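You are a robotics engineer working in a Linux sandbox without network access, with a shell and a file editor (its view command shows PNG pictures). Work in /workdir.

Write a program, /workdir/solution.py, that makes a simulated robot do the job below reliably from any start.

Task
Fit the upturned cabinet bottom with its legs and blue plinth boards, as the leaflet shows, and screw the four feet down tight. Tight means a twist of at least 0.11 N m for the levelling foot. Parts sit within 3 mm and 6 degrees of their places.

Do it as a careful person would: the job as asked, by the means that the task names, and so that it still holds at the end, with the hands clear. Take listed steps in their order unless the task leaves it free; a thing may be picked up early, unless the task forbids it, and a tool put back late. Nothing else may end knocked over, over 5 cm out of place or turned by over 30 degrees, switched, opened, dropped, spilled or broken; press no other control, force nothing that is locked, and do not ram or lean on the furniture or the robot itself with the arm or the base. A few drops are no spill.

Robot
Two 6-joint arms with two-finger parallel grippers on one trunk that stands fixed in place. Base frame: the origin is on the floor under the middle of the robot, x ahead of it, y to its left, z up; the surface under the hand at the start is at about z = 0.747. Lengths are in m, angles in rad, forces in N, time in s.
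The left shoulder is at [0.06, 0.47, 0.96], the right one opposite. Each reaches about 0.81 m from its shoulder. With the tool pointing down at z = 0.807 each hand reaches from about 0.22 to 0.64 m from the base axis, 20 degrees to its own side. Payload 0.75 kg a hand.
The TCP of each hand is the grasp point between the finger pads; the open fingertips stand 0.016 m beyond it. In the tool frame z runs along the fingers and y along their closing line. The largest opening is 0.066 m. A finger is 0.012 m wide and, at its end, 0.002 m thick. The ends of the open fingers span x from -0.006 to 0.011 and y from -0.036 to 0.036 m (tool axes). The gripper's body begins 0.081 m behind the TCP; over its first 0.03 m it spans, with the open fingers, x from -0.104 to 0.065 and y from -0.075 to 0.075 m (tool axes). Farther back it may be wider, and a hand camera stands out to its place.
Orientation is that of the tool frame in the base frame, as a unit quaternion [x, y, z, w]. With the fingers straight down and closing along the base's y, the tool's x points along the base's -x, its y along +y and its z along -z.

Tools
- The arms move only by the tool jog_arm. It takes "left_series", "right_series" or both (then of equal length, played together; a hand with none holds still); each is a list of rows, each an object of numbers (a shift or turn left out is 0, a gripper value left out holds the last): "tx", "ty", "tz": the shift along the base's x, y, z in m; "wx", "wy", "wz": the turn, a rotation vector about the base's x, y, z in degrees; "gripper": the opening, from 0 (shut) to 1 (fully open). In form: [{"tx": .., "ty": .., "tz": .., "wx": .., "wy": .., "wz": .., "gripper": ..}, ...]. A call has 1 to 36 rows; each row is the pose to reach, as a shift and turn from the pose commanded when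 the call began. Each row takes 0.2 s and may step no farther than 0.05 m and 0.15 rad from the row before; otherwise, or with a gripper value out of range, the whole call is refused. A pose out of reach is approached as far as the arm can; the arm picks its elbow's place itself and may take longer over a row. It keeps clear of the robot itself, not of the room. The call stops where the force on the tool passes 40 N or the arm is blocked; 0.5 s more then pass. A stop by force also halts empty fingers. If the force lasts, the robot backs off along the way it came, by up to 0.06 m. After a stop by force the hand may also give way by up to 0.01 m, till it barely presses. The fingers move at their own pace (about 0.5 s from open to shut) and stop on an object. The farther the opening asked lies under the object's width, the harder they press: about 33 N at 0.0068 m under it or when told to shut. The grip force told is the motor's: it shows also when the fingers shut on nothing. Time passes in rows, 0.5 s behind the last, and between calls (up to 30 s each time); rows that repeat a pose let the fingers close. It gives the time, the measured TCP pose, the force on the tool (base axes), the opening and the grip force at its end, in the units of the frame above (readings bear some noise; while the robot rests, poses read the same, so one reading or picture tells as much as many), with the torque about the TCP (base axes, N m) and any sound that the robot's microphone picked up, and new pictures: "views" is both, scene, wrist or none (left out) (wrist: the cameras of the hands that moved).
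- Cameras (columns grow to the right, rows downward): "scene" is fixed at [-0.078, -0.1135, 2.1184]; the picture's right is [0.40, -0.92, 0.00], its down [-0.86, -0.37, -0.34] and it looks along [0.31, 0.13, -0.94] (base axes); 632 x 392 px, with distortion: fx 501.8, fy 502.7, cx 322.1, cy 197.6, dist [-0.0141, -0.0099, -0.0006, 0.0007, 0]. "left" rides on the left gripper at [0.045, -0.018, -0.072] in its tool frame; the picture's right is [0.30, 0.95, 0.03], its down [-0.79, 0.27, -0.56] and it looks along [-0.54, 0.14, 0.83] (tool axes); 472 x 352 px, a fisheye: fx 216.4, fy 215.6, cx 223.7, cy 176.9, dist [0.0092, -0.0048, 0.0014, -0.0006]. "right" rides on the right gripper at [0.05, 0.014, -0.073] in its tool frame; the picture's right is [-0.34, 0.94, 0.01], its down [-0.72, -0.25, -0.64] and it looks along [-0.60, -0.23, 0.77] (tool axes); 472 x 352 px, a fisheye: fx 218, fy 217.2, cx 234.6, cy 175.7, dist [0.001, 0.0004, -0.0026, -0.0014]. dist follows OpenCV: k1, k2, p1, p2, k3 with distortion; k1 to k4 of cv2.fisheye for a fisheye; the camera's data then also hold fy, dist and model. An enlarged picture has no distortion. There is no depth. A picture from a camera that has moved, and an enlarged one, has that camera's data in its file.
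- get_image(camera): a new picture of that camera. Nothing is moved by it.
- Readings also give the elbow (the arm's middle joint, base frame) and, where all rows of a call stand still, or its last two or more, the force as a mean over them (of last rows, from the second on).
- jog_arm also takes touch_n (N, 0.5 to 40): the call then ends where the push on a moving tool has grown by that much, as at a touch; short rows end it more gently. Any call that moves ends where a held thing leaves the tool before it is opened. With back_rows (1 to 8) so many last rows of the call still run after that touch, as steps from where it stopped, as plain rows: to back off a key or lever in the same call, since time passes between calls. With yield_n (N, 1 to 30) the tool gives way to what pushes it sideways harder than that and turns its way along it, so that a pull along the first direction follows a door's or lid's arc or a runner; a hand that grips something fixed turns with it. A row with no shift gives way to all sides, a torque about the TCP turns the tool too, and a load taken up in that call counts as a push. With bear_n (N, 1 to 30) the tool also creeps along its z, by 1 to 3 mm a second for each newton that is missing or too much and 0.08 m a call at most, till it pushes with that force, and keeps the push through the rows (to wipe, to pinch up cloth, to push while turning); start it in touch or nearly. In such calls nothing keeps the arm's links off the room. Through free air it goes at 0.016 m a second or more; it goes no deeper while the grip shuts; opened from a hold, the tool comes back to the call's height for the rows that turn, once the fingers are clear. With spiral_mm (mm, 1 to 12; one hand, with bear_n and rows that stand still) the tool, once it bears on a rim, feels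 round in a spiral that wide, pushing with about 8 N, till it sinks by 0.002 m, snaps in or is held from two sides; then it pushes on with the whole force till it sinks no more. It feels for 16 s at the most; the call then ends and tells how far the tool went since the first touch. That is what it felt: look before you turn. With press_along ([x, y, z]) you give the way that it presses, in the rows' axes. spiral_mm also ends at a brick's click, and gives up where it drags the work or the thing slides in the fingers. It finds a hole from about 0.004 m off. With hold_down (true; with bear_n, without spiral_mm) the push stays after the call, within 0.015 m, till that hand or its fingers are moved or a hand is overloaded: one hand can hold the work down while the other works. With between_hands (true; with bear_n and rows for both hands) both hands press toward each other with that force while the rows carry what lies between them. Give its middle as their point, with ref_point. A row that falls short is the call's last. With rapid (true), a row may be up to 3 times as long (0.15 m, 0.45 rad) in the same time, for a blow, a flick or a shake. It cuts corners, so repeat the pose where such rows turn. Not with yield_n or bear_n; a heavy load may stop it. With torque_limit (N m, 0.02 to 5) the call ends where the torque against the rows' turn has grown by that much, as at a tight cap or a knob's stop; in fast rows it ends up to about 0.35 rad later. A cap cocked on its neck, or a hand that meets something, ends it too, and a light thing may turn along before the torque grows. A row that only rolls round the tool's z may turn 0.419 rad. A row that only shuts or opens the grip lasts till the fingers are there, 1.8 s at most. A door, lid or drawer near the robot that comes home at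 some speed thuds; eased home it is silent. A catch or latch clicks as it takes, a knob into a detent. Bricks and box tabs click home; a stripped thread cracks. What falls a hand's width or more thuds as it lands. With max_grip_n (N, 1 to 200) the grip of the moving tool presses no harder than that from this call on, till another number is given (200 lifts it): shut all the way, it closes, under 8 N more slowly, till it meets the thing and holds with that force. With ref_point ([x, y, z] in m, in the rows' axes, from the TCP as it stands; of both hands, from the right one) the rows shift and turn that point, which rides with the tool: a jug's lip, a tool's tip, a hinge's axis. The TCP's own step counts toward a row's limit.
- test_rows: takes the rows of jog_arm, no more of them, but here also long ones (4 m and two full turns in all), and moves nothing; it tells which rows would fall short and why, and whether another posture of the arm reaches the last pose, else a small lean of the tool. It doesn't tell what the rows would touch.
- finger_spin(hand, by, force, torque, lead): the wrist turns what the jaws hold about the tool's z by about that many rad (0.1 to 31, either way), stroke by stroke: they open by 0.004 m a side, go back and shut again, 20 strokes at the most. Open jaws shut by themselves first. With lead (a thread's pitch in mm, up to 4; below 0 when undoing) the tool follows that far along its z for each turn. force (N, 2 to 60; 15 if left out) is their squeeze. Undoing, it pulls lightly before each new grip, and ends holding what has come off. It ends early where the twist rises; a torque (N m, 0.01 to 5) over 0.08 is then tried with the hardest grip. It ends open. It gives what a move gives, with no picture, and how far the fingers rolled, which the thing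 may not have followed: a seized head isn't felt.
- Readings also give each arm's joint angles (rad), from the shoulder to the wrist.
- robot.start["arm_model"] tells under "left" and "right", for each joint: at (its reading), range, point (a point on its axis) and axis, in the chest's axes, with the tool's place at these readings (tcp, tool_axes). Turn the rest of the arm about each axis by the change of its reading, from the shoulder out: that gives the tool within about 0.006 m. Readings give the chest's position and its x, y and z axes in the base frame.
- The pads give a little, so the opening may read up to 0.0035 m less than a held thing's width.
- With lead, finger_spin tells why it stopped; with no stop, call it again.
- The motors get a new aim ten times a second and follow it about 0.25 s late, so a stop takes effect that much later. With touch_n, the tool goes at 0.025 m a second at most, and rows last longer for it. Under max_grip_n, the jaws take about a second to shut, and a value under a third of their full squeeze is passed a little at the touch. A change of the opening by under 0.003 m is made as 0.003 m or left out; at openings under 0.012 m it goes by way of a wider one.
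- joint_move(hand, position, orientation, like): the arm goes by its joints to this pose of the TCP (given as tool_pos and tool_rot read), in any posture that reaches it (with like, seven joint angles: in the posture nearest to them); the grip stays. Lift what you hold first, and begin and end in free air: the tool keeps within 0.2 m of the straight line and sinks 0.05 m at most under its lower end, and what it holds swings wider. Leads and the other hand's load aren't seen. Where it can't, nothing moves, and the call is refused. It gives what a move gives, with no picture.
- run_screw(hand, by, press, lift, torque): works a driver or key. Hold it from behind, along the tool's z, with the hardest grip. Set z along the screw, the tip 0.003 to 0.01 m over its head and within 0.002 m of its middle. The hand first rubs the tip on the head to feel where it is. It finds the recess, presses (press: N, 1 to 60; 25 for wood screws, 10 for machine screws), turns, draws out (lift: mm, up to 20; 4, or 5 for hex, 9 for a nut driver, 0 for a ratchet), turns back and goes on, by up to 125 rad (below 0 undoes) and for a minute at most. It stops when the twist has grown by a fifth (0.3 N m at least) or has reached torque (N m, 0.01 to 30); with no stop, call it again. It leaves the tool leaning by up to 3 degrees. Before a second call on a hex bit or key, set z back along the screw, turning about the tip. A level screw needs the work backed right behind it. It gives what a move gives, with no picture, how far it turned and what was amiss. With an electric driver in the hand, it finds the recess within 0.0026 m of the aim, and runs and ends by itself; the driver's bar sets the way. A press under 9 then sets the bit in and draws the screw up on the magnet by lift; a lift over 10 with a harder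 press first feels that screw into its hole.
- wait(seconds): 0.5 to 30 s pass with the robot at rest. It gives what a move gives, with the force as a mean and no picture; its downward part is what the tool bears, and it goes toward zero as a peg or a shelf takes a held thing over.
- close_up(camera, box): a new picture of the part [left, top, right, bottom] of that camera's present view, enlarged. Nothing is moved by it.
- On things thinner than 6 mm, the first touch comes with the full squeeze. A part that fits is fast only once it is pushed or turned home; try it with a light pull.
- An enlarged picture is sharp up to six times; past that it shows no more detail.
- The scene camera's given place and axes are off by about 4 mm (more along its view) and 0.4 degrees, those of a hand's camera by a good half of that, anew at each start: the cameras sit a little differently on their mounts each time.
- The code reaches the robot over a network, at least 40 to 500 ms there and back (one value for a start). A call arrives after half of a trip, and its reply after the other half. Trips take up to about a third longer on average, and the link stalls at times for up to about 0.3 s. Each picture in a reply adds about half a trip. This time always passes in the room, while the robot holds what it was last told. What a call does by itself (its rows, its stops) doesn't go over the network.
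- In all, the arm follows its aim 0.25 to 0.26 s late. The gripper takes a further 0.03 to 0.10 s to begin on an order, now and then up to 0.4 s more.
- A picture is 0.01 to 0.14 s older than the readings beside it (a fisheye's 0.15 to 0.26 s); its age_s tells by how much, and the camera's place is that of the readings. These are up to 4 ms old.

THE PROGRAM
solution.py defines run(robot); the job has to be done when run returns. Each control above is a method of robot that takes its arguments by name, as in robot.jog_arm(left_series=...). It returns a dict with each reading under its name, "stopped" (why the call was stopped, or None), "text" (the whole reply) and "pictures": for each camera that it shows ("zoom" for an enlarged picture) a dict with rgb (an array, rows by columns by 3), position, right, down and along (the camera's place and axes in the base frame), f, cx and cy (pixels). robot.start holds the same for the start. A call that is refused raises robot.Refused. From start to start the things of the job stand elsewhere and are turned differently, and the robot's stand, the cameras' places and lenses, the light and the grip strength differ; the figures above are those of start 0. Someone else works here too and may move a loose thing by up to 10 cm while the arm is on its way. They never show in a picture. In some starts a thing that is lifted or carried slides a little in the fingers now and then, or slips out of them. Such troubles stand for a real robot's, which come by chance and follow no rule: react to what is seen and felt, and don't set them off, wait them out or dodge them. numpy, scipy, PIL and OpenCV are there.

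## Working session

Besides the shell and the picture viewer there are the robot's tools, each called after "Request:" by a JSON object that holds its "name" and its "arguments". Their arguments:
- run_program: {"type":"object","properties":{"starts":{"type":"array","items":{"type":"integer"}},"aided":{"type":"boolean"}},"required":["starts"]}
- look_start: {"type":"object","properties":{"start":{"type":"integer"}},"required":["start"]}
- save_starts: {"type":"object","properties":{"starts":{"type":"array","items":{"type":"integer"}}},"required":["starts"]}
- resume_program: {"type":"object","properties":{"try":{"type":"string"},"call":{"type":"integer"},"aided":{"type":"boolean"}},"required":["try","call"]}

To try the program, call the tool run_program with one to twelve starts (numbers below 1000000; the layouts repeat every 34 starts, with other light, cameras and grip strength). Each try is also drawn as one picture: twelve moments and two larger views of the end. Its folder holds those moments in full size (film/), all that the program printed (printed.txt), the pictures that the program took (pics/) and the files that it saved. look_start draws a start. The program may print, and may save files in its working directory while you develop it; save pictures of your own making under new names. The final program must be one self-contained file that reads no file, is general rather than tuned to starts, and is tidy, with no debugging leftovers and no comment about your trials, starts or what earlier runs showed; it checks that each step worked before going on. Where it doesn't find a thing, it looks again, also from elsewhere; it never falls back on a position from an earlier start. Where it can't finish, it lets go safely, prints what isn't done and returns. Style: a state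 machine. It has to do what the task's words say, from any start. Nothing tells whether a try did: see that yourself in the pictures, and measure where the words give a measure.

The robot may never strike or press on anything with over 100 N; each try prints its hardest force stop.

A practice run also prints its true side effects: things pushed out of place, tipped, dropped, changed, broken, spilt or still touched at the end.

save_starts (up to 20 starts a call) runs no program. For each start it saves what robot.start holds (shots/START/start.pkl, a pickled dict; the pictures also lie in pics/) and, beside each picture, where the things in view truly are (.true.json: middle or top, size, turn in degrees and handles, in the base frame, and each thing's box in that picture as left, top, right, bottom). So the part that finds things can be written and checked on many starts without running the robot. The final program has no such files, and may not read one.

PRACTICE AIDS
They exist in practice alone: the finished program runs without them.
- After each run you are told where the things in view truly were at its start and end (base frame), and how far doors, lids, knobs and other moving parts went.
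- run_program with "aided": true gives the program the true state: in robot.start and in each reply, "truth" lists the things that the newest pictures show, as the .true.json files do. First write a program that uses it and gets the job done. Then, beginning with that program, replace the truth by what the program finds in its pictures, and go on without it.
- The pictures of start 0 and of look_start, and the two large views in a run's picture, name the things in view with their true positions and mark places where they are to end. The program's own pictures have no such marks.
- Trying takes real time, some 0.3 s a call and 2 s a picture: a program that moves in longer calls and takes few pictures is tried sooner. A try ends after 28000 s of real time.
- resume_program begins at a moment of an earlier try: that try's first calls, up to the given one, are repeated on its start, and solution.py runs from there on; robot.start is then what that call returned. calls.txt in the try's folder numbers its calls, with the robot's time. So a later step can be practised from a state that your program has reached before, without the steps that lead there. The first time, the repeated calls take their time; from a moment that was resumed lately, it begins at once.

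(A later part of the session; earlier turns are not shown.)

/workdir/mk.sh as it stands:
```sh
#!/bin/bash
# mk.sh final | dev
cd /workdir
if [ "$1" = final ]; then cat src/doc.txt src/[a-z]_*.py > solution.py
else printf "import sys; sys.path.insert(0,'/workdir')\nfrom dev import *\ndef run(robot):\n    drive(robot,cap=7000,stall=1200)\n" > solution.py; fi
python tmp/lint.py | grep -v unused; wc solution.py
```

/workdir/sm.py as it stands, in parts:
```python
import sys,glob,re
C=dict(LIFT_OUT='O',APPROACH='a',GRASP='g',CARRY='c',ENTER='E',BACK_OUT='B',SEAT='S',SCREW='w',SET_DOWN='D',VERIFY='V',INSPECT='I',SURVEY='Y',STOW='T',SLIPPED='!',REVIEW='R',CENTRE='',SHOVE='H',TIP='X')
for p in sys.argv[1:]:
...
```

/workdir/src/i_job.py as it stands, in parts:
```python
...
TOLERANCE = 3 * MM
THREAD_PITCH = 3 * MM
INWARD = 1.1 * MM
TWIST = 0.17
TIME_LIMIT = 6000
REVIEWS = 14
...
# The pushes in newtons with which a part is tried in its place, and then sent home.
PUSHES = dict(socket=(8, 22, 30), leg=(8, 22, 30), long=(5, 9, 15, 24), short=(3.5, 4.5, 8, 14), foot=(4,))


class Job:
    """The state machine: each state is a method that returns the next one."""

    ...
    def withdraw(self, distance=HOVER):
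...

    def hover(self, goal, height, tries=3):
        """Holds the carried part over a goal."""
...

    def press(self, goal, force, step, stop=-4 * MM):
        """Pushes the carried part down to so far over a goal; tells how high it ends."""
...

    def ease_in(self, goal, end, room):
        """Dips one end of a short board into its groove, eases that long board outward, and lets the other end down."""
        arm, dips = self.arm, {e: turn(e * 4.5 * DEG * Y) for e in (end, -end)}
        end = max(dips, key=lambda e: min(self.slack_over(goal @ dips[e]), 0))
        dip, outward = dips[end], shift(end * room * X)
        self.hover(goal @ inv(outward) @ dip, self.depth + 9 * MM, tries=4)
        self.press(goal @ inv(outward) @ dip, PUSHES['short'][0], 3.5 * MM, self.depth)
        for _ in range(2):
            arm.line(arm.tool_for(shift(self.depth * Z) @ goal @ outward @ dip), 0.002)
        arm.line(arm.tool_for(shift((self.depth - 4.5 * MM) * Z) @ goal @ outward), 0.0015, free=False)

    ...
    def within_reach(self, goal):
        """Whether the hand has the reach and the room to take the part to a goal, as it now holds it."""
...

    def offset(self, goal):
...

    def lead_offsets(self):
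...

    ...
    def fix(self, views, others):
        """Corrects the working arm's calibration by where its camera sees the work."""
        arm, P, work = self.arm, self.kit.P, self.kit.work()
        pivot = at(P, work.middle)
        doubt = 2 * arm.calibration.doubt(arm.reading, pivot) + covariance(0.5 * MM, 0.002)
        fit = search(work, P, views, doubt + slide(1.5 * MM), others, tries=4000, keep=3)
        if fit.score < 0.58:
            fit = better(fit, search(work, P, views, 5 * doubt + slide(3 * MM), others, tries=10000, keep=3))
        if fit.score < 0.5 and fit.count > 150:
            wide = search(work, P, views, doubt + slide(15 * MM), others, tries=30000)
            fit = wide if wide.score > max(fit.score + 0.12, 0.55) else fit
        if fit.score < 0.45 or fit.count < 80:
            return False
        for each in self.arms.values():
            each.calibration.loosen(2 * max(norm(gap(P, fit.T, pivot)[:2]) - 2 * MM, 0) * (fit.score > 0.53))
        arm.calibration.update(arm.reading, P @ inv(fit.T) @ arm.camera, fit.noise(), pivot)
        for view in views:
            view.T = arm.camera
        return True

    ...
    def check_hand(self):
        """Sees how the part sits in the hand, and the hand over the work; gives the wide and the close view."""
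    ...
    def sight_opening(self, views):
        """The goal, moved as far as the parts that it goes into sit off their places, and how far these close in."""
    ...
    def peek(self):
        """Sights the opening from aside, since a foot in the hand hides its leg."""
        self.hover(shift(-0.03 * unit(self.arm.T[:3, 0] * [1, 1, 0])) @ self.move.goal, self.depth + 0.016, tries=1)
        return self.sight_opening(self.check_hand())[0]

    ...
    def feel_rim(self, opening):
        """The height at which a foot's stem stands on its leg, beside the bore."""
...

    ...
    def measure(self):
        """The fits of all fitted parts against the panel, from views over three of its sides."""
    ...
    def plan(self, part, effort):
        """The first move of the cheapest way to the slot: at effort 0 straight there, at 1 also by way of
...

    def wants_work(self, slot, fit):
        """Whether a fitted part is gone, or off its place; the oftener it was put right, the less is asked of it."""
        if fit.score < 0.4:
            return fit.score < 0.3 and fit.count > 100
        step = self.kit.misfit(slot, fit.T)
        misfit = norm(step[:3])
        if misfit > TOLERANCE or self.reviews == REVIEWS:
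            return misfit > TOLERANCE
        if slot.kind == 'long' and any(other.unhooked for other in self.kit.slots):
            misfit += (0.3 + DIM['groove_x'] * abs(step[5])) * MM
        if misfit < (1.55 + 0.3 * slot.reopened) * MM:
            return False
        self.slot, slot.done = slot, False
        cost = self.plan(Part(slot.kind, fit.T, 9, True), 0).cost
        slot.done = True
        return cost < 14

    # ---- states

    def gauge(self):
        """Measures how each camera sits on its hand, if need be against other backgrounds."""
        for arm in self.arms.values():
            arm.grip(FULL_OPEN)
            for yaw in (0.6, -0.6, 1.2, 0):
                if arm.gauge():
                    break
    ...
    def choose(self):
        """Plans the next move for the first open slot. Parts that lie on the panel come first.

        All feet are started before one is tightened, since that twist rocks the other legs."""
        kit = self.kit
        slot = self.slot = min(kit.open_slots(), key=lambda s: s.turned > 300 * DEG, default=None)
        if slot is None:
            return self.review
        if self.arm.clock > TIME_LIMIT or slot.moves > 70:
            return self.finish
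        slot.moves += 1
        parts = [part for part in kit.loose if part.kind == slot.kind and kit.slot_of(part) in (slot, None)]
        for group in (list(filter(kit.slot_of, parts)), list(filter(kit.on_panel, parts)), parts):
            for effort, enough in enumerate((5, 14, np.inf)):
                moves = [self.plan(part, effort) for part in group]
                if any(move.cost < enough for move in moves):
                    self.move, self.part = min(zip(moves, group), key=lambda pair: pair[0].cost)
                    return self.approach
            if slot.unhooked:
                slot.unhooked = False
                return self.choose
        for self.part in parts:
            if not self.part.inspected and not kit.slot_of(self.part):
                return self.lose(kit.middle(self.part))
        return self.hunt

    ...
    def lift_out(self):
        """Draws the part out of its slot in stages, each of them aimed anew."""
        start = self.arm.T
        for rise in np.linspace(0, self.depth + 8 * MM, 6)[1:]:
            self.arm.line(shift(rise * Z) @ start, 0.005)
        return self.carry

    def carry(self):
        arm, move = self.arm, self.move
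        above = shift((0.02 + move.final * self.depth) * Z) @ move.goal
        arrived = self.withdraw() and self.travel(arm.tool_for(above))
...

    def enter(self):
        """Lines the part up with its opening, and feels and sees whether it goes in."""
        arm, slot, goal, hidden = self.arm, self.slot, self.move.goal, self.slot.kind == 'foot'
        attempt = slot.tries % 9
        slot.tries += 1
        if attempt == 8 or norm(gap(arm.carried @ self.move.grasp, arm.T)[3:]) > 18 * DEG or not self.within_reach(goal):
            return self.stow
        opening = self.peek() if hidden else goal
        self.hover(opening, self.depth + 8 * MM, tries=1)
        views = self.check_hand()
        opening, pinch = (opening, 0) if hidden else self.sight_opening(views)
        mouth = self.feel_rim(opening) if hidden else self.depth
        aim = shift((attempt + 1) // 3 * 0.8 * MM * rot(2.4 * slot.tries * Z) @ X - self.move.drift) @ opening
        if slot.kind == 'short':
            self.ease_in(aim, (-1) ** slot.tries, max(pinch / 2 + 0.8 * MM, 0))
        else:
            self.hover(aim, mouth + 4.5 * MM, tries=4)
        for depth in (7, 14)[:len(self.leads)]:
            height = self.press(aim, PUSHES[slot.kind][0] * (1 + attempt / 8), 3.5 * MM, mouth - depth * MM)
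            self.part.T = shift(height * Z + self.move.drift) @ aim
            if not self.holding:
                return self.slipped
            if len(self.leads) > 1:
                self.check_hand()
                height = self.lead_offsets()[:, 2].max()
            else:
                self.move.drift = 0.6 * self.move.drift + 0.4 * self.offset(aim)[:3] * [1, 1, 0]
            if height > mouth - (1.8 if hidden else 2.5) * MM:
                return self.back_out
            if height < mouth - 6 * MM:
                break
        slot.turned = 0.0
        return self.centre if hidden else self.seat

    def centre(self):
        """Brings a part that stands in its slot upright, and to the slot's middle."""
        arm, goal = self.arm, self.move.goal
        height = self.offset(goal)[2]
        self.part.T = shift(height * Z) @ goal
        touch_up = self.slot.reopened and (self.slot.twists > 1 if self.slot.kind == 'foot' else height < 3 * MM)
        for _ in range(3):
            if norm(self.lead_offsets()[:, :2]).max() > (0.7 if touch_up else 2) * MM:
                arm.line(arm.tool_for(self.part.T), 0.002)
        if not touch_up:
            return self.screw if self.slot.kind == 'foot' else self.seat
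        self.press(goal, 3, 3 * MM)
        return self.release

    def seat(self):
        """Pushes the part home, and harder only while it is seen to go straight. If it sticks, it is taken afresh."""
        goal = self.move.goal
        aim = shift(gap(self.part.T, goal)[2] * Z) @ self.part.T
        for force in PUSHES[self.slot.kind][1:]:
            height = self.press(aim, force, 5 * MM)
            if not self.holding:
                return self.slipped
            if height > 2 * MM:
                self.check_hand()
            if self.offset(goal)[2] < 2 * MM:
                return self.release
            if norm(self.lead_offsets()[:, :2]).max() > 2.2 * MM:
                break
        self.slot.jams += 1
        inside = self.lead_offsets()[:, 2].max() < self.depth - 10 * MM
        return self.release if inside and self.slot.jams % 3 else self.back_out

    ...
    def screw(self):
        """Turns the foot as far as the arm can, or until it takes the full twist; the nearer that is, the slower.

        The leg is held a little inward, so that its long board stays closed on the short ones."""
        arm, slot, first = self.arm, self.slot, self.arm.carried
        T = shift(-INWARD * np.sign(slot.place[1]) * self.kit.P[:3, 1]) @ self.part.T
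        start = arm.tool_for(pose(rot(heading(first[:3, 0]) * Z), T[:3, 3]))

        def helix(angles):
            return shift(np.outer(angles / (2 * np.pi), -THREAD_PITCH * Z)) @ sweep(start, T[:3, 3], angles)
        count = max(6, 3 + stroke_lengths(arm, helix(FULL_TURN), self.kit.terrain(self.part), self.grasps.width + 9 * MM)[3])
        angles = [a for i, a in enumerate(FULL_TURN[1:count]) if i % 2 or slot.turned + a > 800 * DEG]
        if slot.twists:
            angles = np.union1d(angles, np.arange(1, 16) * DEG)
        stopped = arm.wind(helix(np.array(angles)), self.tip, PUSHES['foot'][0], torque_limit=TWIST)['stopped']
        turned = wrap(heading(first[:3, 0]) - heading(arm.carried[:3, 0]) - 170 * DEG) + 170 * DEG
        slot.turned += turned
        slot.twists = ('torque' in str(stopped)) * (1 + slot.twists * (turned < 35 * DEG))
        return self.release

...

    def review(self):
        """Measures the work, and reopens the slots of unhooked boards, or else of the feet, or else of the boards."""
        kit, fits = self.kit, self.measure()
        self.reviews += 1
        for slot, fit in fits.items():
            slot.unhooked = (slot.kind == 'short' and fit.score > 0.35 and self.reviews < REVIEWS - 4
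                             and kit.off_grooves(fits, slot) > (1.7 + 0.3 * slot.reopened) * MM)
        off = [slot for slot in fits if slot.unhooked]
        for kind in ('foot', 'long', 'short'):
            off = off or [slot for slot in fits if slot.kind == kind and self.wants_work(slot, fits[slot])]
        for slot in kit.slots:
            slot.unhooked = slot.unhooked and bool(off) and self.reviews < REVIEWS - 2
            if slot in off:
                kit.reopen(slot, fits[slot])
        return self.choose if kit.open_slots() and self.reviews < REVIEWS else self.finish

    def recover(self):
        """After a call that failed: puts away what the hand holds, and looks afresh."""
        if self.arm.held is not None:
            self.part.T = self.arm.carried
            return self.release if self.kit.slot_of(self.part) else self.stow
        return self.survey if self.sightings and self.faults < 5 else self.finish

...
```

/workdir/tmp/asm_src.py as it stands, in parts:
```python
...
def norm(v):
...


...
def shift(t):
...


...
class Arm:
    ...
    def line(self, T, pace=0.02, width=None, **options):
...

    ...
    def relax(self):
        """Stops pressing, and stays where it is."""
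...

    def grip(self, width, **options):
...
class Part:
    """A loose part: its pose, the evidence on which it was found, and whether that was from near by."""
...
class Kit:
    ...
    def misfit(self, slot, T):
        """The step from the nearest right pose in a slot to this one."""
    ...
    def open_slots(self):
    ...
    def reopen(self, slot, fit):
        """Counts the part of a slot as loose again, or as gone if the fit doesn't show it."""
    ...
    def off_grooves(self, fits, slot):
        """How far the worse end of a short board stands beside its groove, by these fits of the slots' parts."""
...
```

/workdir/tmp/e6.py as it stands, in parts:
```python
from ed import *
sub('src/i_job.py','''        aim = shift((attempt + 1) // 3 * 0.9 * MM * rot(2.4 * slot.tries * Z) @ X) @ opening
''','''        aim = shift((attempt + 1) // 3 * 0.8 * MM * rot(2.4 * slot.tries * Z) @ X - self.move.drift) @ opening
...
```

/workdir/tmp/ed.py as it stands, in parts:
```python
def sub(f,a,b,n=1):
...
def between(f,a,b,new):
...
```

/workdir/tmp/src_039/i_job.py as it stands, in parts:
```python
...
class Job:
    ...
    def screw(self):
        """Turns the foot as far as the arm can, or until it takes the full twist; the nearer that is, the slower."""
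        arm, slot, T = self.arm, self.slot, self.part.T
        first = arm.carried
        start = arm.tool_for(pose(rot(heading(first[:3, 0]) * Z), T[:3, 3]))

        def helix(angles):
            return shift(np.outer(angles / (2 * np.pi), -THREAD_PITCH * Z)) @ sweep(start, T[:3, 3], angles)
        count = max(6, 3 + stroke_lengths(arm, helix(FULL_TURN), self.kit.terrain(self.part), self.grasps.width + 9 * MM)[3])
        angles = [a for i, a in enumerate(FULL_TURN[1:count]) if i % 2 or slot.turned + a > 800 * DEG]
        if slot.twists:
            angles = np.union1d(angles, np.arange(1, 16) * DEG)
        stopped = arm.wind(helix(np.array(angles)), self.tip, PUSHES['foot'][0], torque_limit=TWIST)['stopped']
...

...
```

```bash
cd /workdir; cp -r src tmp/src_040; cd tmp; cat > e60.py <<'E'
from ed import *
J='src/i_job.py'
sub(J,"INWARD = 1.1 * MM\n","")
sub(J,'''the nearer that is, the slower.

        The leg is held a little inward, so that its long board stays closed on the short ones."""
        arm, slot, first = self.arm, self.slot, self.arm.carried
        T = shift(-INWARD * np.sign(slot.place[1]) * self.kit.P[:3, 1]) @ self.part.T
''','''the nearer that is, the slower."""
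        arm, slot, first, T = self.arm, self.slot, self.arm.carried, self.part.T
''')
sub(J,'''short=(3.5, 4.5, 8, 14), foot=(4,))
''','''short=(3.5, 4.5, 8, 14), foot=(4,))

# How far in millimetres from the sighted bore a foot's stem feels for it, try by try.
FEELING = (0, 0, 0.8, 1.5, 1.5, 1.5, 2.2, 2.2, 2.2, 2.8, 2.8, 2.8, 3.5, 3.5, 3.5, 4.5, 4.5, 4.5, 7)
''')
sub(J,"if fit.score < 0.45 or fit.count < 80:","if fit.score < 0.45 or fit.count < (40 if fit.score > 0.65 else 80):")
sub(J,"self.depth + 0.016, tries=1)","self.depth + 0.018, tries=1)")
between(J,"    def enter(self):","    def centre(self):",'''    def enter(self):
        """Lines the part up with its opening, and feels and sees whether it goes in."""
        arm, slot, goal, mouth = self.arm, self.slot, self.move.goal, self.depth
        attempt = slot.tries % 9
        slot.tries += 1
        if attempt == 8 or norm(gap(arm.carried @ self.move.grasp, arm.T)[3:]) > 18 * DEG or not self.within_reach(goal):
            return self.stow
        if slot.kind == 'foot':
            return self.start_thread
        self.hover(goal, mouth + 8 * MM, tries=1)
        opening, pinch = self.sight_opening(self.check_hand())
        aim = self.aim_beside(opening, (attempt + 1) // 3 * 0.8 * MM, slot.tries)
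        if slot.kind == 'short':
            self.ease_in(aim, (-1) ** slot.tries, max(pinch / 2 + 0.8 * MM, 0))
        else:
            self.hover(aim, mouth + 4.5 * MM, tries=4)
        for depth in (7, 14)[:len(self.leads)]:
            height = self.try_at(aim, PUSHES[slot.kind][0] * (1 + attempt / 8), mouth - depth * MM)
            if not self.holding:
                return self.slipped
            if len(self.leads) > 1:
                self.check_hand()
                height = self.lead_offsets()[:, 2].max()
            if height > mouth - 2.5 * MM:
                return self.back_out
            if height < mouth - 6 * MM:
                break
        return self.seat

    def start_thread(self):
        """Feels for the leg's bore with the foot's stem.

        A foot that has caught its thread takes the leg along, so it is lifted only a little between tries."""
        opening = self.peek()
        self.hover(opening, self.depth + 8 * MM, tries=1)
        self.check_hand()
        rim = self.feel_rim(opening)
        for count, distance in enumerate(FEELING if abs(rim - self.depth) < 3.5 * MM else ()):
            aim = self.aim_beside(opening, distance * MM, count)
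            if not count or self.offset(opening)[2] > rim - 1.2 * MM:
                self.hover(aim, rim + (3.5 if count else 4.5) * MM, tries=3)
            height = self.try_at(aim, PUSHES['foot'][0], rim - 7 * MM)
            if not self.holding:
                return self.slipped
            if height < rim - 1.8 * MM:
                self.slot.turned = 0.0
                return self.centre
            self.arm.relax()
        return self.back_out

''')
sub(J,'''    def ease_in(self, goal, end, room):''','''    def aim_beside(self, opening, distance, count):
        """An aim so far from an opening, in another direction for each count, that allows for the arm's drift."""
        return shift(distance * rot(2.4 * count * Z) @ X - self.move.drift) @ opening

    def try_at(self, aim, force, stop):
        """Presses the carried part on its opening and notes where it lands; tells how high it ends."""
        height = self.press(aim, force, 3.5 * MM, stop)
        self.part.T = shift(height * Z + self.move.drift) @ aim
        if len(self.leads) == 1:
            self.move.drift = 0.6 * self.move.drift + 0.4 * self.offset(aim)[:3] * [1, 1, 0]
        return height

    def ease_in(self, goal, end, room):''')
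sub(J,"inside = self.lead_offsets()[:, 2].max() < self.depth - 10 * MM","inside = self.lead_offsets()[:, 2].max() < max(self.depth - 10 * MM, 4 * MM)")
sub(J,'''            self.arm.line(shift(rise * Z) @ start, 0.005)
        return self.carry
''','''            self.arm.line(shift(rise * Z) @ start, 0.005)
            if not self.holding:
                self.move.goal = self.part.T
                return self.slipped
        return self.carry
''')
between(J,"    def wants_work(self, slot, fit):","    # ---- states",'''    def fault(self, slot, fit):
        """How far a fitted part is off its place: endlessly if it is gone, and not at all if it can't be made out."""
        if fit.score < 0.4:
            return np.inf if fit.score < 0.3 and fit.count > 100 else 0.0
        return norm(self.kit.misfit(slot, fit.T)[:3])

    def wants_work(self, slot, fits):
        """Whether a fitted part is off its place and can be put right; the oftener that was done, the less is asked.

        Where a short board is off, so may be the ends of the long ones that guide it."""
        fit, fault = fits[slot], self.fault(slot, fits[slot])
        if fault in (0, np.inf):
            return fault > 0
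        urgent = fault > TOLERANCE or slot.unhooked
        shorts = [other for other in self.kit.slots if other.kind == 'short']
        if slot.kind == 'long' and any(s.unhooked or self.fault(s, fits[s]) > 2.2 * MM for s in shorts):
            fault += (0.3 + DIM['groove_x'] * abs(self.kit.misfit(slot, fit.T)[5])) * MM
        if fault < (1.55 + 0.3 * slot.reopened) * MM and not urgent:
            return False
        self.slot, slot.done = slot, False
        cost = self.plan(Part(slot.kind, fit.T, 9, True), 2 * urgent).cost
        slot.done = True
        return cost < (np.inf if urgent else 14)

''')
between(J,"    def review(self):","    def recover(self):",'''    def review(self):
        """Measures the work, and reopens the slots of unhooked boards, or else of the feet, or else of the boards."""
        kit, fits = self.kit, self.measure()
        self.reviews += 1
        for slot, fit in fits.items():
            slot.unhooked = (slot.kind == 'short' and fit.score > 0.4 and self.reviews < REVIEWS - 4
                             and kit.off_grooves(fits, slot) > (2.0 + 0.3 * slot.reopened) * MM)
        off = [slot for slot in fits if slot.unhooked and self.wants_work(slot, fits)]
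        for kind in ('foot', 'long', 'short') * (self.reviews < REVIEWS):
            off = off or [slot for slot in fits if slot.kind == kind and self.wants_work(slot, fits)]
        for slot in kit.slots:
            slot.unhooked = slot.unhooked and bool(off) and self.reviews < REVIEWS - 2
            if slot in off:
                kit.reopen(slot, fits[slot])
        if kit.open_slots():
            return self.choose
        for slot, fit in fits.items():
            slot.done = self.fault(slot, fit) < TOLERANCE
        return self.finish

''')
sub(J,'''            if slot.unhooked:
                slot.unhooked = False
                return self.choose
''','''            if slot.reopened and any(map(kit.slot_of, group)):
                slot.done, slot.unhooked = True, False
                kit.loose.remove(group[0])
                return self.choose
''')
E
python e60.py; cd ..; ./mk.sh final; grep -n "turned" src/*.py
```

```text
undefined x in top
undefined y in top
unknown attrs {'joint_move'}
never used set() lines 2496 longest 128
  2506  15857 125417 solution.py
src/a_geom.py:61:    """T shifted by step[:3] and turned by step[3:] about the pivot (world axes)."""
src/f_plan.py:168:    """The grasp from which a foot that stands in its leg can be turned farthest."""
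src/f_plan.py:187:    turned = shape.points @ R.T
src/f_plan.py:188:    low = turned[:, 2].min()
src/f_plan.py:189:    sole = thin(shape.points[turned[:, 2] < low + 2.5 * MM], 16)
src/h_kit.py:23:        self.moves = self.tries = self.jams = self.twists = self.turned = self.reopened = 0
src/h_kit.py:91:        was_in = slot.turned or slot.unhooked
src/h_kit.py:109:            slot.twists = slot.turned = 0
src/i_job.py:466:        slot = self.slot = min(kit.open_slots(), key=lambda s: s.turned > 300 * DEG, default=None)
src/i_job.py:631:                self.slot.turned = 0.0
src/i_job.py:693:        angles = [a for i, a in enumerate(FULL_TURN[1:count]) if i % 2 or slot.turned + a > 800 * DEG]
src/i_job.py:697:        turned = wrap(heading(first[:3, 0]) - heading(arm.carried[:3, 0]) - 170 * DEG) + 170 * DEG
src/i_job.py:698:        slot.turned += turned
src/i_job.py:699:        slot.twists = ('torque' in str(stopped)) * (1 + slot.twists * (turned < 35 * DEG))
```

```bash
cd /workdir/tmp; cat > e61.py <<'E'
from ed import *
J='src/i_job.py'
sub(J,'''                self.move.goal = self.part.T
                return self.slipped
''','''                self.arm.held = None
                self.arm.grip(self.move.opening)
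                self.withdraw()
                return self.choose
''')
sub(J,'''        shorts = [other for other in self.kit.slots if other.kind == 'short']
        if slot.kind == 'long' and any(s.unhooked or self.fault(s, fits[s]) > 2.2 * MM for s in shorts):
''','''        shorts = [s for s in fits if s.kind == 'short' and not s.unhooked and self.fault(s, fits[s]) < 2.2 * MM]
        if slot.kind == 'long' and len(shorts) < 2:
''')
between(J,"    def review(self):","    def recover(self):",'''    def review(self):
        """Measures the work, and reopens the slots of unhooked boards, or else of the feet, or else of the boards."""
        kit, fits = self.kit, self.measure()
        self.reviews += 1
        unhooked = [slot for slot, fit in fits.items() if slot.kind == 'short' and fit.score > 0.4
                    and kit.off_grooves(fits, slot) > (2.0 + 0.3 * slot.reopened) * MM]
        for slot in fits:
            slot.unhooked = slot in unhooked and self.reviews < REVIEWS - 4
        off = [slot for slot in fits if slot.unhooked and self.wants_work(slot, fits)]
        for kind in ('foot', 'long', 'short') * (self.reviews < REVIEWS):
            off = off or [slot for slot in fits if slot.kind == kind and self.wants_work(slot, fits)]
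        for slot in kit.slots:
            slot.unhooked = slot.unhooked and bool(off) and self.reviews < REVIEWS - 2
            if slot in off:
                kit.reopen(slot, fits[slot])
        if kit.open_slots():
            return self.choose
        for slot, fit in fits.items():
            slot.done = self.fault(slot, fit) < TOLERANCE and slot not in unhooked
        return self.finish

''')
E
python e61.py; cd ..; ./mk.sh final; sed -i 's/cap=7000,stall=1200/cap=6000,stall=1100/' mk.sh; sed -i "s/LIFT_OUT='O',/LIFT_OUT='O',START_THREAD='',/" sm.py; ./mk.sh dev; cat solution.py
```

```text
undefined x in top
undefined y in top
unknown attrs {'joint_move'}
never used set() lines 2499 longest 128
  2509  15876 125548 solution.py
undefined x in top
undefined y in top
unknown attrs {'joint_move'}
never used set() lines 2499 longest 128
  4  10 113 solution.py
import sys; sys.path.insert(0,'/workdir')
from dev import *
def run(robot):
    drive(robot,cap=6000,stall=1100)
```

Request:
{"name": "run_program", "arguments": {"starts": [50,23,37,38,39,40,60,61,62,66], "aided": true}}

```text
start 50: the program ran to its end; ended at 2589 s after 1160 calls; force stops 0; side effects: none; picture: runs/041_start50/film.png
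truly, at the start (base frame, m): leg socket middle [0.351, 0.266, 0.776], turned 176.0 degrees; square leg middle [0.361, -0.084, 0.794], turned 176.0 degrees; leg socket middle [0.368, 0.154, 0.777], turned 81.0 degrees; square leg middle [0.423, -0.088, 0.794], turned 86.0 degrees; leg socket middle [0.362, 0.067, 0.777], turned 93.0 degrees; square leg middle [0.485, -0.092, 0.794], turned 86.0 degrees; leg socket middle [0.358, -0.006, 0.777], turned 68.0 degrees; square leg middle [0.597, -0.061, 0.792], turned -161.0 degrees; long plinth board middle [0.529, 0.274, 0.792], turned -1.0 degrees; short plinth board middle [0.385, -0.217, 0.792], turned 176.0 degrees; long plinth board middle [0.504, 0.395, 0.792], turned -150.0 degrees; short plinth board middle [0.537, -0.227, 0.792], turned 176.0 degrees; levelling foot middle [0.357, -0.152, 0.775], turned 86.0 degrees; levelling foot middle [0.63, -0.17, 0.76], turned -101.0 degrees; levelling foot middle [0.48, -0.159, 0.775], turned -101.0 degrees; levelling foot middle [0.542, -0.163, 0.775], turned -166.0 degrees
truly, at the end (base frame, m): leg socket middle [0.468, 0.166, 0.78], turned -94.0 degrees; square leg middle [0.54, 0.161, 0.81], turned -94.0 degrees; leg socket middle [0.53, 0.021, 0.78], turned -95.0 degrees; square leg middle [0.53, 0.021, 0.81], turned 175.0 degrees; leg socket middle [0.459, 0.026, 0.78], turned 86.0 degrees; square leg middle [0.468, 0.166, 0.81], turned 176.0 degrees; leg socket middle [0.54, 0.161, 0.78], turned 86.0 degrees; square leg middle [0.459, 0.026, 0.81], turned -94.0 degrees; long plinth board middle [0.454, 0.097, 0.806], turned -94.0 degrees; short plinth board middle [0.492, -0.011, 0.806], turned -4.0 degrees; long plinth board middle [0.544, 0.09, 0.806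], turned 86.0 degrees; short plinth board middle [0.504, 0.198, 0.806], turned -5.0 degrees; levelling foot middle [0.54, 0.161, 0.842], turned 179.0 degrees; levelling foot middle [0.459, 0.026, 0.842], turned 7.0 degrees; levelling foot middle [0.468, 0.166, 0.842], turned -6.0 degrees; levelling foot middle [0.53, 0.021, 0.842], turned -49.0 degrees
16 done; reviews 2 real 3522 flB(-0.4,-0.3,0.7) nlB(0.4,0.8,0.7) lsB(-0.4,2.4,0.7) rsB(0.2,0.1,0.7) flF(-0.1,-0.3,0.9) frF(-0.0,0.1,0.9) nlF(-0.0,0.4,0.9) nrF(0.1,-0.2,0.9)

start 23: the program ran to its end; ended at 4438 s after 2376 calls; force stops 0; side effects: pb foot0 is still touched; picture: runs/041_start23/film.png
truly, at the start (base frame, m): leg socket middle [0.487, 0.389, 0.786], turned 91.0 degrees; square leg middle [0.606, -0.045, 0.803], turned 89.0 degrees; leg socket middle [0.319, 0.133, 0.787], turned 24.0 degrees; square leg middle [0.584, -0.12, 0.803], turned -61.0 degrees; leg socket middle [0.334, 0.0, 0.787], turned 86.0 degrees; square leg middle [0.482, -0.19, 0.803], turned -102.0 degrees; leg socket middle [0.329, -0.093, 0.787], turned -112.0 degrees; square leg middle [0.603, 0.039, 0.803], turned -33.0 degrees; long plinth board middle [0.442, 0.247, 0.803], turned 0.0 degrees; short plinth board middle [0.376, -0.289, 0.803], turned 0.0 degrees; long plinth board middle [0.401, 0.426, 0.803], turned 74.0 degrees; short plinth board middle [0.536, -0.289, 0.803], turned -180.0 degrees; levelling foot middle [0.341, -0.222, 0.785], turned -107.0 degrees; levelling foot middle [0.406, -0.222, 0.785], turned -58.0 degrees; levelling foot middle [0.563, -0.328, 0.781], turned 68.0 degrees; levelling foot middle [0.586, -0.236, 0.781], turned 157.0 degrees
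truly, at the end (base frame, m): leg socket middle [0.512, 0.124, 0.791], turned 90.0 degrees; square leg middle [0.437, -0.025, 0.822], turned 180.0 degrees; leg socket middle [0.436, 0.123, 0.791], turned 90.0 degrees; square leg middle [0.436, 0.123, 0.821], turned 0.0 degrees; leg socket middle [0.513, -0.025, 0.791], turned 90.0 degrees; square leg middle [0.513, -0.025, 0.822], turned -180.0 degrees; leg socket middle [0.438, -0.025, 0.791], turned -90.0 degrees; long plinth board middle [0.522, 0.049, 0.818], turned 90.0 degrees; short plinth board middle [0.301, 0.04, 0.803], turned 90.0 degrees; long plinth board middle [0.427, 0.049, 0.818], turned -90.0 degrees; short plinth board middle [0.475, 0.161, 0.818], turned 0.0 degrees; levelling foot middle [0.436, 0.124, 0.855], turned -51.0 degrees; levelling foot middle [0.512, 0.124, 0.855], turned 44.0 degrees; levelling foot middle [0.437, -0.025, 0.855], turned 99.0 degrees; levelling foot middle [0.513, -0.025, 0.855], turned -144.0 degrees; cabinet bottom panel middle [0.475, 0.049, 0.775], turned -90.0 degrees
truly, parts that move: grinder pad turns from 0 (shut) to 360 (open) degrees: 0 at the start, 0 to 0 on the way, 0 at the end
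DEV ABORT release 2376
13 done; reviews 9 real 6004 flB(-0.7,-0.1,0.3) nlB(0.2,0.6,0.3) lsB(0.8,-1.3,0.3) flF(0.2,-0.2,-0.2) frF(-0.4,0.2,-0.2) nlF(0.9,0.3,-0.2)t1 nrF(0.4,0.7,-0.2)

start 37: the program ran to its end; ended at 3071 s after 1639 calls; force stops 0; side effects: none; picture: runs/041_start37/film.png
truly, at the start (base frame, m): leg socket middle [0.383, 0.23, 0.776], turned -97.0 degrees; square leg middle [0.358, -0.067, 0.793], turned 177.0 degrees; leg socket middle [0.375, 0.157, 0.776], turned 83.0 degrees; square leg middle [0.593, -0.109, 0.791], turned 164.0 degrees; leg socket middle [0.367, 0.084, 0.776], turned -93.0 degrees; square leg middle [0.626, 0.059, 0.791], turned 142.0 degrees; leg socket middle [0.358, 0.011, 0.776], turned -97.0 degrees; square leg middle [0.543, -0.089, 0.793], turned 83.0 degrees; long plinth board middle [0.518, 0.286, 0.791], turned -3.0 degrees; short plinth board middle [0.375, -0.202, 0.791], turned 173.0 degrees; long plinth board middle [0.517, 0.45, 0.791], turned -48.0 degrees; short plinth board middle [0.527, -0.22, 0.791], turned 173.0 degrees; levelling foot middle [0.35, -0.135, 0.774], turned -27.0 degrees; levelling foot middle [0.467, -0.274, 0.759], turned 162.0 degrees; levelling foot middle [0.473, -0.149, 0.774], turned 80.0 degrees; levelling foot middle [0.575, -0.182, 0.77], turned -132.0 degrees
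truly, at the end (base frame, m): leg socket middle [0.461, 0.042, 0.78], turned -98.0 degrees; square leg middle [0.55, 0.173, 0.809], turned -97.0 degrees; leg socket middle [0.55, 0.173, 0.78], turned 83.0 degrees; square leg middle [0.461, 0.042, 0.809], turned 173.0 degrees; leg socket middle [0.532, 0.033, 0.78], turned 82.0 degrees; square leg middle [0.531, 0.033, 0.809], turned 172.0 degrees; leg socket middle [0.478, 0.182, 0.78], turned -97.0 degrees; square leg middle [0.478, 0.182, 0.809], turned -7.0 degrees; long plinth board middle [0.46, 0.112, 0.805], turned -97.0 degrees; short plinth board middle [0.492, 0.002, 0.805], turned -7.0 degrees; long plinth board middle [0.55, 0.102, 0.805], turned 82.0 degrees; short plinth board middle [0.517, 0.212, 0.805], turned -7.0 degrees; levelling foot middle [0.55, 0.173, 0.841], turned 154.0 degrees; levelling foot middle [0.478, 0.182, 0.841], turned -51.0 degrees; levelling foot middle [0.531, 0.033, 0.841], turned -72.0 degrees; levelling foot middle [0.461, 0.042, 0.841], turned -19.0 degrees
16 done; reviews 4 real 4569 flB(0.1,-0.3,-0.4) nlB(-1.2,0.7,-0.4) lsB(-0.4,1.3,-0.4) rsB(-0.8,0.0,-0.4) flF(-0.1,-0.4,-0.1) frF(-0.1,1.1,-0.1) nlF(-0.1,0.4,-0.1) nrF(0.1,-0.1,-0.1)

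start 38: the program ran to its end; ended at 2855 s after 1430 calls; force stops 0; side effects: none; picture: runs/041_start38/film.png
truly, at the start (base frame, m): leg socket middle [0.297, 0.188, 0.779], turned 92.0 degrees; square leg middle [0.589, -0.053, 0.795], turned 34.0 degrees; leg socket middle [0.3, 0.111, 0.779], turned 92.0 degrees; square leg middle [0.384, -0.124, 0.797], turned 92.0 degrees; leg socket middle [0.304, 0.043, 0.779], turned 79.0 degrees; square leg middle [0.546, -0.078, 0.795], turned -80.0 degrees; leg socket middle [0.297, -0.068, 0.779], turned -18.0 degrees; square leg middle [0.516, -0.119, 0.797], turned 92.0 degrees; long plinth board middle [0.416, 0.272, 0.795], turned -5.0 degrees; short plinth board middle [0.359, -0.265, 0.795], turned -178.0 degrees; long plinth board middle [0.408, 0.437, 0.795], turned -161.0 degrees; short plinth board middle [0.521, -0.258, 0.795], turned -178.0 degrees; levelling foot middle [0.61, -0.179, 0.761], turned 141.0 degrees; levelling foot middle [0.387, -0.196, 0.777], turned -123.0 degrees; levelling foot middle [0.434, -0.293, 0.773], turned -4.0 degrees; levelling foot middle [0.519, -0.19, 0.777], turned 61.0 degrees
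truly, at the end (base frame, m): leg socket middle [0.41, 0.002, 0.783], turned 92.0 degrees; square leg middle [0.41, 0.003, 0.814], turned 92.0 degrees; leg socket middle [0.404, 0.152, 0.783], turned 92.0 degrees; square leg middle [0.48, 0.154, 0.814], turned 91.0 degrees; leg socket middle [0.48, 0.155, 0.783], turned 92.0 degrees; square leg middle [0.404, 0.152, 0.814], turned 2.0 degrees; leg socket middle [0.485, 0.005, 0.783], turned -88.0 degrees; square leg middle [0.485, 0.005, 0.814], turned 91.0 degrees; long plinth board middle [0.397, 0.078, 0.81], turned -88.0 degrees; short plinth board middle [0.449, -0.033, 0.81], turned -178.0 degrees; long plinth board middle [0.492, 0.08, 0.81], turned 92.0 degrees; short plinth board middle [0.442, 0.19, 0.81], turned 2.0 degrees; levelling foot middle [0.485, 0.005, 0.848], turned -64.0 degrees; levelling foot middle [0.404, 0.152, 0.848], turned -9.0 degrees; levelling foot middle [0.48, 0.154, 0.848], turned 138.0 degrees; levelling foot middle [0.41, 0.003, 0.848], turned -173.0 degrees
16 done; reviews 4 real 4021 flB(-0.3,0.2,0.2) nlB(1.3,0.2,0.2) lsB(-0.4,-1.4,0.2) rsB(0.4,-0.1,0.2) flF(-0.8,0.1,0.5) frF(-0.1,0.6,0.5) nlF(0.1,-0.1,0.5) nrF(0.7,-0.6,0.5)

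start 39: the program ran to its end; ended at 2300 s after 1130 calls; force stops 0; side effects: none; picture: runs/041_start39/film.png
truly, at the start (base frame, m): leg socket middle [0.288, 0.23, 0.786], turned 34.0 degrees; square leg middle [0.338, -0.079, 0.804], turned 95.0 degrees; leg socket middle [0.31, 0.152, 0.786], turned -84.0 degrees; square leg middle [0.402, -0.074, 0.804], turned 1.0 degrees; leg socket middle [0.311, 0.093, 0.786], turned -81.0 degrees; square leg middle [0.585, -0.125, 0.802], turned -17.0 degrees; leg socket middle [0.333, 0.024, 0.786], turned -24.0 degrees; square leg middle [0.53, -0.063, 0.804], turned 7.0 degrees; long plinth board middle [0.398, 0.331, 0.802], turned 7.0 degrees; short plinth board middle [0.383, -0.212, 0.802], turned -175.0 degrees; long plinth board middle [0.403, 0.495, 0.802], turned 9.0 degrees; short plinth board middle [0.54, -0.199, 0.802], turned -175.0 degrees; levelling foot middle [0.344, -0.149, 0.784], turned 83.0 degrees; levelling foot middle [0.408, -0.143, 0.784], turned -166.0 degrees; levelling foot middle [0.472, -0.138, 0.784], turned 125.0 degrees; levelling foot middle [0.535, -0.133, 0.784], turned -111.0 degrees
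truly, at the end (base frame, m): leg socket middle [0.484, 0.201, 0.79], turned 95.0 degrees; square leg middle [0.484, 0.201, 0.82], turned -175.0 degrees; leg socket middle [0.41, 0.195, 0.79], turned -86.0 degrees; square leg middle [0.495, 0.056, 0.82], turned 94.0 degrees; leg socket middle [0.495, 0.056, 0.79], turned -86.0 degrees; square leg middle [0.421, 0.05, 0.82], turned 4.0 degrees; leg socket middle [0.421, 0.05, 0.79], turned -86.0 degrees; square leg middle [0.41, 0.195, 0.82], turned 94.0 degrees; long plinth board middle [0.407, 0.122, 0.816], turned -86.0 degrees; short plinth board middle [0.445, 0.234, 0.816], turned 4.0 degrees; long plinth board middle [0.499, 0.129, 0.816], turned 94.0 degrees; short plinth board middle [0.46, 0.017, 0.816], turned -176.0 degrees; levelling foot middle [0.484, 0.201, 0.853], turned -154.0 degrees; levelling foot middle [0.495, 0.056, 0.853], turned 92.0 degrees; levelling foot middle [0.41, 0.195, 0.853], turned -70.0 degrees; levelling foot middle [0.421, 0.05, 0.853], turned 87.0 degrees
16 done; reviews 1 real 3338 flB(-0.1,-0.5,-0.1)t1 nlB(0.0,-0.5,-0.1) lsB(-0.0,-0.8,-0.1) rsB(0.0,0.8,-0.1) flF(0.1,-0.2,0.1) frF(0.2,-0.0,0.1) nlF(-0.2,0.0,0.1) nrF(-0.1,0.2,0.1)

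start 40: the program did not end by itself; ended at 540 s after 320 calls; force stops 0; side effects: none; picture: runs/041_start40/film.png
truly, at the start (base frame, m): leg socket middle [0.316, 0.23, 0.777], turned 74.0 degrees; square leg middle [0.313, -0.063, 0.793], turned 88.0 degrees; leg socket middle [0.313, 0.158, 0.777], turned -97.0 degrees; square leg middle [0.374, -0.066, 0.793], turned 91.0 degrees; leg socket middle [0.31, 0.086, 0.777], turned -104.0 degrees; square leg middle [0.538, -0.12, 0.792], turned -55.0 degrees; leg socket middle [0.308, 0.014, 0.777], turned 88.0 degrees; square leg middle [0.55, -0.063, 0.792], turned 49.0 degrees; long plinth board middle [0.424, 0.304, 0.792], turned -2.0 degrees; short plinth board middle [0.34, -0.194, 0.792], turned 178.0 degrees; long plinth board middle [0.409, 0.461, 0.792], turned -92.0 degrees; short plinth board middle [0.49, -0.199, 0.792], turned 178.0 degrees; levelling foot middle [0.482, -0.263, 0.76], turned 148.0 degrees; levelling foot middle [0.371, -0.132, 0.775], turned 70.0 degrees; levelling foot middle [0.345, -0.258, 0.76], turned -24.0 degrees; levelling foot middle [0.555, -0.262, 0.76], turned -6.0 degrees
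truly, at the end (base frame, m): leg socket middle [0.483, 0.185, 0.781], turned 88.0 degrees; square leg middle [0.483, 0.185, 0.809], turned 178.0 degrees; leg socket middle [0.477, 0.047, 0.781], turned -92.0 degrees; square leg middle [0.477, 0.047, 0.809], turned 178.0 degrees; leg socket middle [0.412, 0.188, 0.781], turned -92.0 degrees; square leg middle [0.412, 0.188, 0.809], turned -2.0 degrees; leg socket middle [0.408, 0.049, 0.781], turned 88.0 degrees; square leg middle [0.408, 0.049, 0.809], turned 88.0 degrees; long plinth board middle [0.424, 0.304, 0.792], turned -2.0 degrees; short plinth board middle [0.34, -0.194, 0.792], turned 178.0 degrees; long plinth board middle [0.409, 0.461, 0.792], turned -92.0 degrees; short plinth board middle [0.49, -0.199, 0.792], turned 178.0 degrees; levelling foot middle [0.482, -0.263, 0.76], turned 148.0 degrees; levelling foot middle [0.372, -0.132, 0.775], turned 70.0 degrees; levelling foot middle [0.345, -0.258, 0.76], turned -24.0 degrees; levelling foot middle [0.555, -0.262, 0.76], turned -6.0 degrees

start 60: the program ran to its end; ended at 987 s after 449 calls; force stops 2, the hardest at 40 N; side effects: pb bottom tipped; plinth kit tipped; pb bottom on the floor; pb socket0 on the floor; pb socket1 on the floor; pb socket3 on the floor; picture: runs/041_start60/film.png
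truly, at the start (base frame, m): leg socket middle [0.365, 0.319, 0.779], turned 84.0 degrees; square leg middle [0.374, 0.007, 0.797], turned 87.0 degrees; leg socket middle [0.381, 0.242, 0.779], turned 15.0 degrees; square leg middle [0.438, 0.007, 0.797], turned 94.0 degrees; leg socket middle [0.57, -0.024, 0.778], turned -166.0 degrees; square leg middle [0.634, 0.189, 0.795], turned 80.0 degrees; leg socket middle [0.368, 0.108, 0.779], turned 79.0 degrees; square leg middle [0.626, 0.101, 0.795], turned 133.0 degrees; long plinth board middle [0.492, 0.387, 0.795], turned -1.0 degrees; short plinth board middle [0.406, -0.128, 0.795], turned 179.0 degrees; long plinth board middle [0.56, 0.535, 0.795], turned -113.0 degrees; short plinth board middle [0.563, -0.13, 0.795], turned 179.0 degrees; levelling foot middle [0.348, -0.179, 0.762], turned -34.0 degrees; levelling foot middle [0.652, -0.078, 0.762], turned 125.0 degrees; levelling foot middle [0.501, -0.064, 0.777], turned 94.0 degrees; levelling foot middle [0.504, -0.183, 0.762], turned 103.0 degrees
truly, at the end (base frame, m): 
DEV ABORT choose 449
3 done; reviews 0 real 1915

start 61: the program ran to its end; ended at 2448 s after 1263 calls; force stops 0; side effects: none; picture: runs/041_start61/film.png
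truly, at the start (base frame, m): leg socket middle [0.503, 0.424, 0.78], turned 58.0 degrees; square leg middle [0.358, 0.009, 0.796], turned 3.0 degrees; leg socket middle [0.336, 0.194, 0.781], turned -156.0 degrees; square leg middle [0.573, -0.078, 0.796], turned -122.0 degrees; leg socket middle [0.32, 0.122, 0.781], turned -85.0 degrees; square leg middle [0.444, -0.035, 0.798], turned 89.0 degrees; leg socket middle [0.314, 0.057, 0.781], turned 85.0 degrees; square leg middle [0.508, -0.041, 0.798], turned 85.0 degrees; long plinth board middle [0.469, 0.349, 0.796], turned 4.0 degrees; short plinth board middle [0.339, -0.163, 0.796], turned -5.0 degrees; long plinth board middle [0.442, 0.543, 0.796], turned 15.0 degrees; short plinth board middle [0.496, -0.176, 0.796], turned 176.0 degrees; levelling foot middle [0.31, -0.094, 0.779], turned 104.0 degrees; levelling foot middle [0.374, -0.1, 0.779], turned -54.0 degrees; levelling foot middle [0.398, -0.215, 0.763], turned 8.0 degrees; levelling foot middle [0.513, -0.227, 0.763], turned 71.0 degrees
truly, at the end (base frame, m): leg socket middle [0.494, 0.085, 0.785], turned 84.0 degrees; square leg middle [0.508, 0.23, 0.815], turned 84.0 degrees; leg socket middle [0.508, 0.23, 0.785], turned -96.0 degrees; square leg middle [0.434, 0.237, 0.815], turned -6.0 degrees; leg socket middle [0.434, 0.237, 0.785], turned -96.0 degrees; square leg middle [0.494, 0.085, 0.815], turned 174.0 degrees; leg socket middle [0.421, 0.092, 0.785], turned 84.0 degrees; square leg middle [0.421, 0.092, 0.815], turned 174.0 degrees; long plinth board middle [0.419, 0.166, 0.811], turned -96.0 degrees; short plinth board middle [0.454, 0.053, 0.811], turned 174.0 degrees; long plinth board middle [0.511, 0.156, 0.811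], turned 84.0 degrees; short plinth board middle [0.475, 0.269, 0.811], turned -6.0 degrees; levelling foot middle [0.508, 0.23, 0.848], turned -70.0 degrees; levelling foot middle [0.494, 0.085, 0.848], turned 136.0 degrees; levelling foot middle [0.421, 0.092, 0.848], turned 136.0 degrees; levelling foot middle [0.434, 0.237, 0.848], turned -121.0 degrees
16 done; reviews 3 real 3451 flB(-0.6,-0.8,-0.2) nlB(0.8,-0.7,-0.2) lsB(-0.2,-0.6,-0.2) rsB(0.3,0.1,-0.2) flF(0.0,-0.1,-0.2) frF(-0.1,0.3,-0.2) nlF(0.1,0.2,-0.2) nrF(0.0,-0.4,-0.2)

start 62: the program did not end by itself; ended at 685 s after 400 calls; force stops 0; side effects: none; picture: runs/041_start62/film.png
truly, at the start (base frame, m): leg socket middle [0.353, 0.257, 0.778], turned 72.0 degrees; square leg middle [0.298, -0.037, 0.796], turned 78.0 degrees; leg socket middle [0.357, 0.194, 0.778], turned 168.0 degrees; square leg middle [0.361, -0.051, 0.796], turned 78.0 degrees; leg socket middle [0.323, 0.104, 0.778], turned 78.0 degrees; square leg middle [0.557, -0.043, 0.794], turned -6.0 degrees; leg socket middle [0.306, 0.045, 0.778], turned 78.0 degrees; square leg middle [0.583, 0.045, 0.794], turned -100.0 degrees; long plinth board middle [0.481, 0.327, 0.794], turned -12.0 degrees; short plinth board middle [0.302, -0.179, 0.794], turned 168.0 degrees; long plinth board middle [0.552, 0.435, 0.794], turned -179.0 degrees; short plinth board middle [0.458, -0.212, 0.794], turned 168.0 degrees; levelling foot middle [0.535, -0.14, 0.772], turned -59.0 degrees; levelling foot middle [0.471, -0.264, 0.76], turned 24.0 degrees; levelling foot middle [0.41, -0.133, 0.776], turned 99.0 degrees; levelling foot middle [0.261, -0.218, 0.76], turned -63.0 degrees
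truly, at the end (base frame, m): leg socket middle [0.52, 0.192, 0.782], turned 78.0 degrees; square leg middle [0.52, 0.193, 0.812], turned 168.0 degrees; leg socket middle [0.416, 0.064, 0.782], turned 78.0 degrees; square leg middle [0.489, 0.049, 0.812], turned 168.0 degrees; leg socket middle [0.489, 0.048, 0.782], turned 78.0 degrees; square leg middle [0.416, 0.064, 0.812], turned -12.0 degrees; leg socket middle [0.447, 0.208, 0.782], turned 78.0 degrees; square leg middle [0.447, 0.208, 0.812], turned -12.0 degrees; long plinth board middle [0.421, 0.138, 0.808], turned -102.0 degrees; short plinth board middle [0.303, -0.179, 0.794], turned 168.0 degrees; long plinth board middle [0.513, 0.119, 0.808], turned 78.0 degrees; short plinth board middle [0.458, -0.211, 0.794], turned 168.0 degrees; levelling foot middle [0.535, -0.14, 0.772], turned -59.0 degrees; levelling foot middle [0.471, -0.264, 0.76], turned 24.0 degrees; levelling foot middle [0.41, -0.133, 0.776], turned 99.0 degrees; levelling foot middle [0.261, -0.218, 0.76], turned -63.0 degrees

start 66: the program did not end by itself; ended at 986 s after 590 calls; force stops 0; side effects: pb foot3 on the floor; picture: runs/041_start66/film.png
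truly, at the start (base frame, m): leg socket middle [0.31, 0.284, 0.776], turned 79.0 degrees; square leg middle [0.288, -0.044, 0.794], turned 85.0 degrees; leg socket middle [0.3, 0.203, 0.776], turned 90.0 degrees; square leg middle [0.559, 0.128, 0.792], turned -102.0 degrees; leg socket middle [0.315, 0.119, 0.776], turned -3.0 degrees; square leg middle [0.419, -0.056, 0.794], turned 85.0 degrees; leg socket middle [0.291, 0.023, 0.776], turned 88.0 degrees; square leg middle [0.561, 0.023, 0.792], turned -82.0 degrees; long plinth board middle [0.416, 0.353, 0.792], turned -12.0 degrees; short plinth board middle [0.31, -0.186, 0.792], turned -6.0 degrees; long plinth board middle [0.472, 0.488, 0.792], turned 164.0 degrees; short plinth board middle [0.476, -0.178, 0.792], turned 177.0 degrees; levelling foot middle [0.282, -0.116, 0.775], turned 99.0 degrees; levelling foot middle [0.347, -0.122, 0.775], turned -16.0 degrees; levelling foot middle [0.413, -0.128, 0.775], turned 57.0 degrees; levelling foot middle [0.41, -0.226, 0.771], turned 173.0 degrees
truly, at the end (base frame, m): leg socket middle [0.485, 0.213, 0.78], turned -96.0 degrees; square leg middle [0.485, 0.213, 0.811], turned 174.0 degrees; leg socket middle [0.409, 0.22, 0.78], turned 85.0 degrees; square leg middle [0.471, 0.064, 0.811], turned -96.0 degrees; leg socket middle [0.471, 0.064, 0.78], turned 85.0 degrees; square leg middle [0.409, 0.22, 0.811], turned -5.0 degrees; leg socket middle [0.395, 0.071, 0.78], turned 85.0 degrees; square leg middle [0.395, 0.071, 0.811], turned -5.0 degrees; long plinth board middle [0.488, 0.138, 0.807], turned 84.0 degrees; short plinth board middle [0.45, 0.254, 0.807], turned 174.0 degrees; long plinth board middle [0.392, 0.147, 0.807], turned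 -95.0 degrees; short plinth board middle [0.474, -0.196, 0.776], turned 167.0 degrees; levelling foot middle [0.282, -0.116, 0.775], turned 99.0 degrees; levelling foot middle [0.347, -0.122, 0.775], turned -16.0 degrees; levelling foot middle [0.412, -0.127, 0.775], turned 56.0 degrees; levelling foot middle [0.798, 0.005, 0.017], turned -126.0 degrees
```

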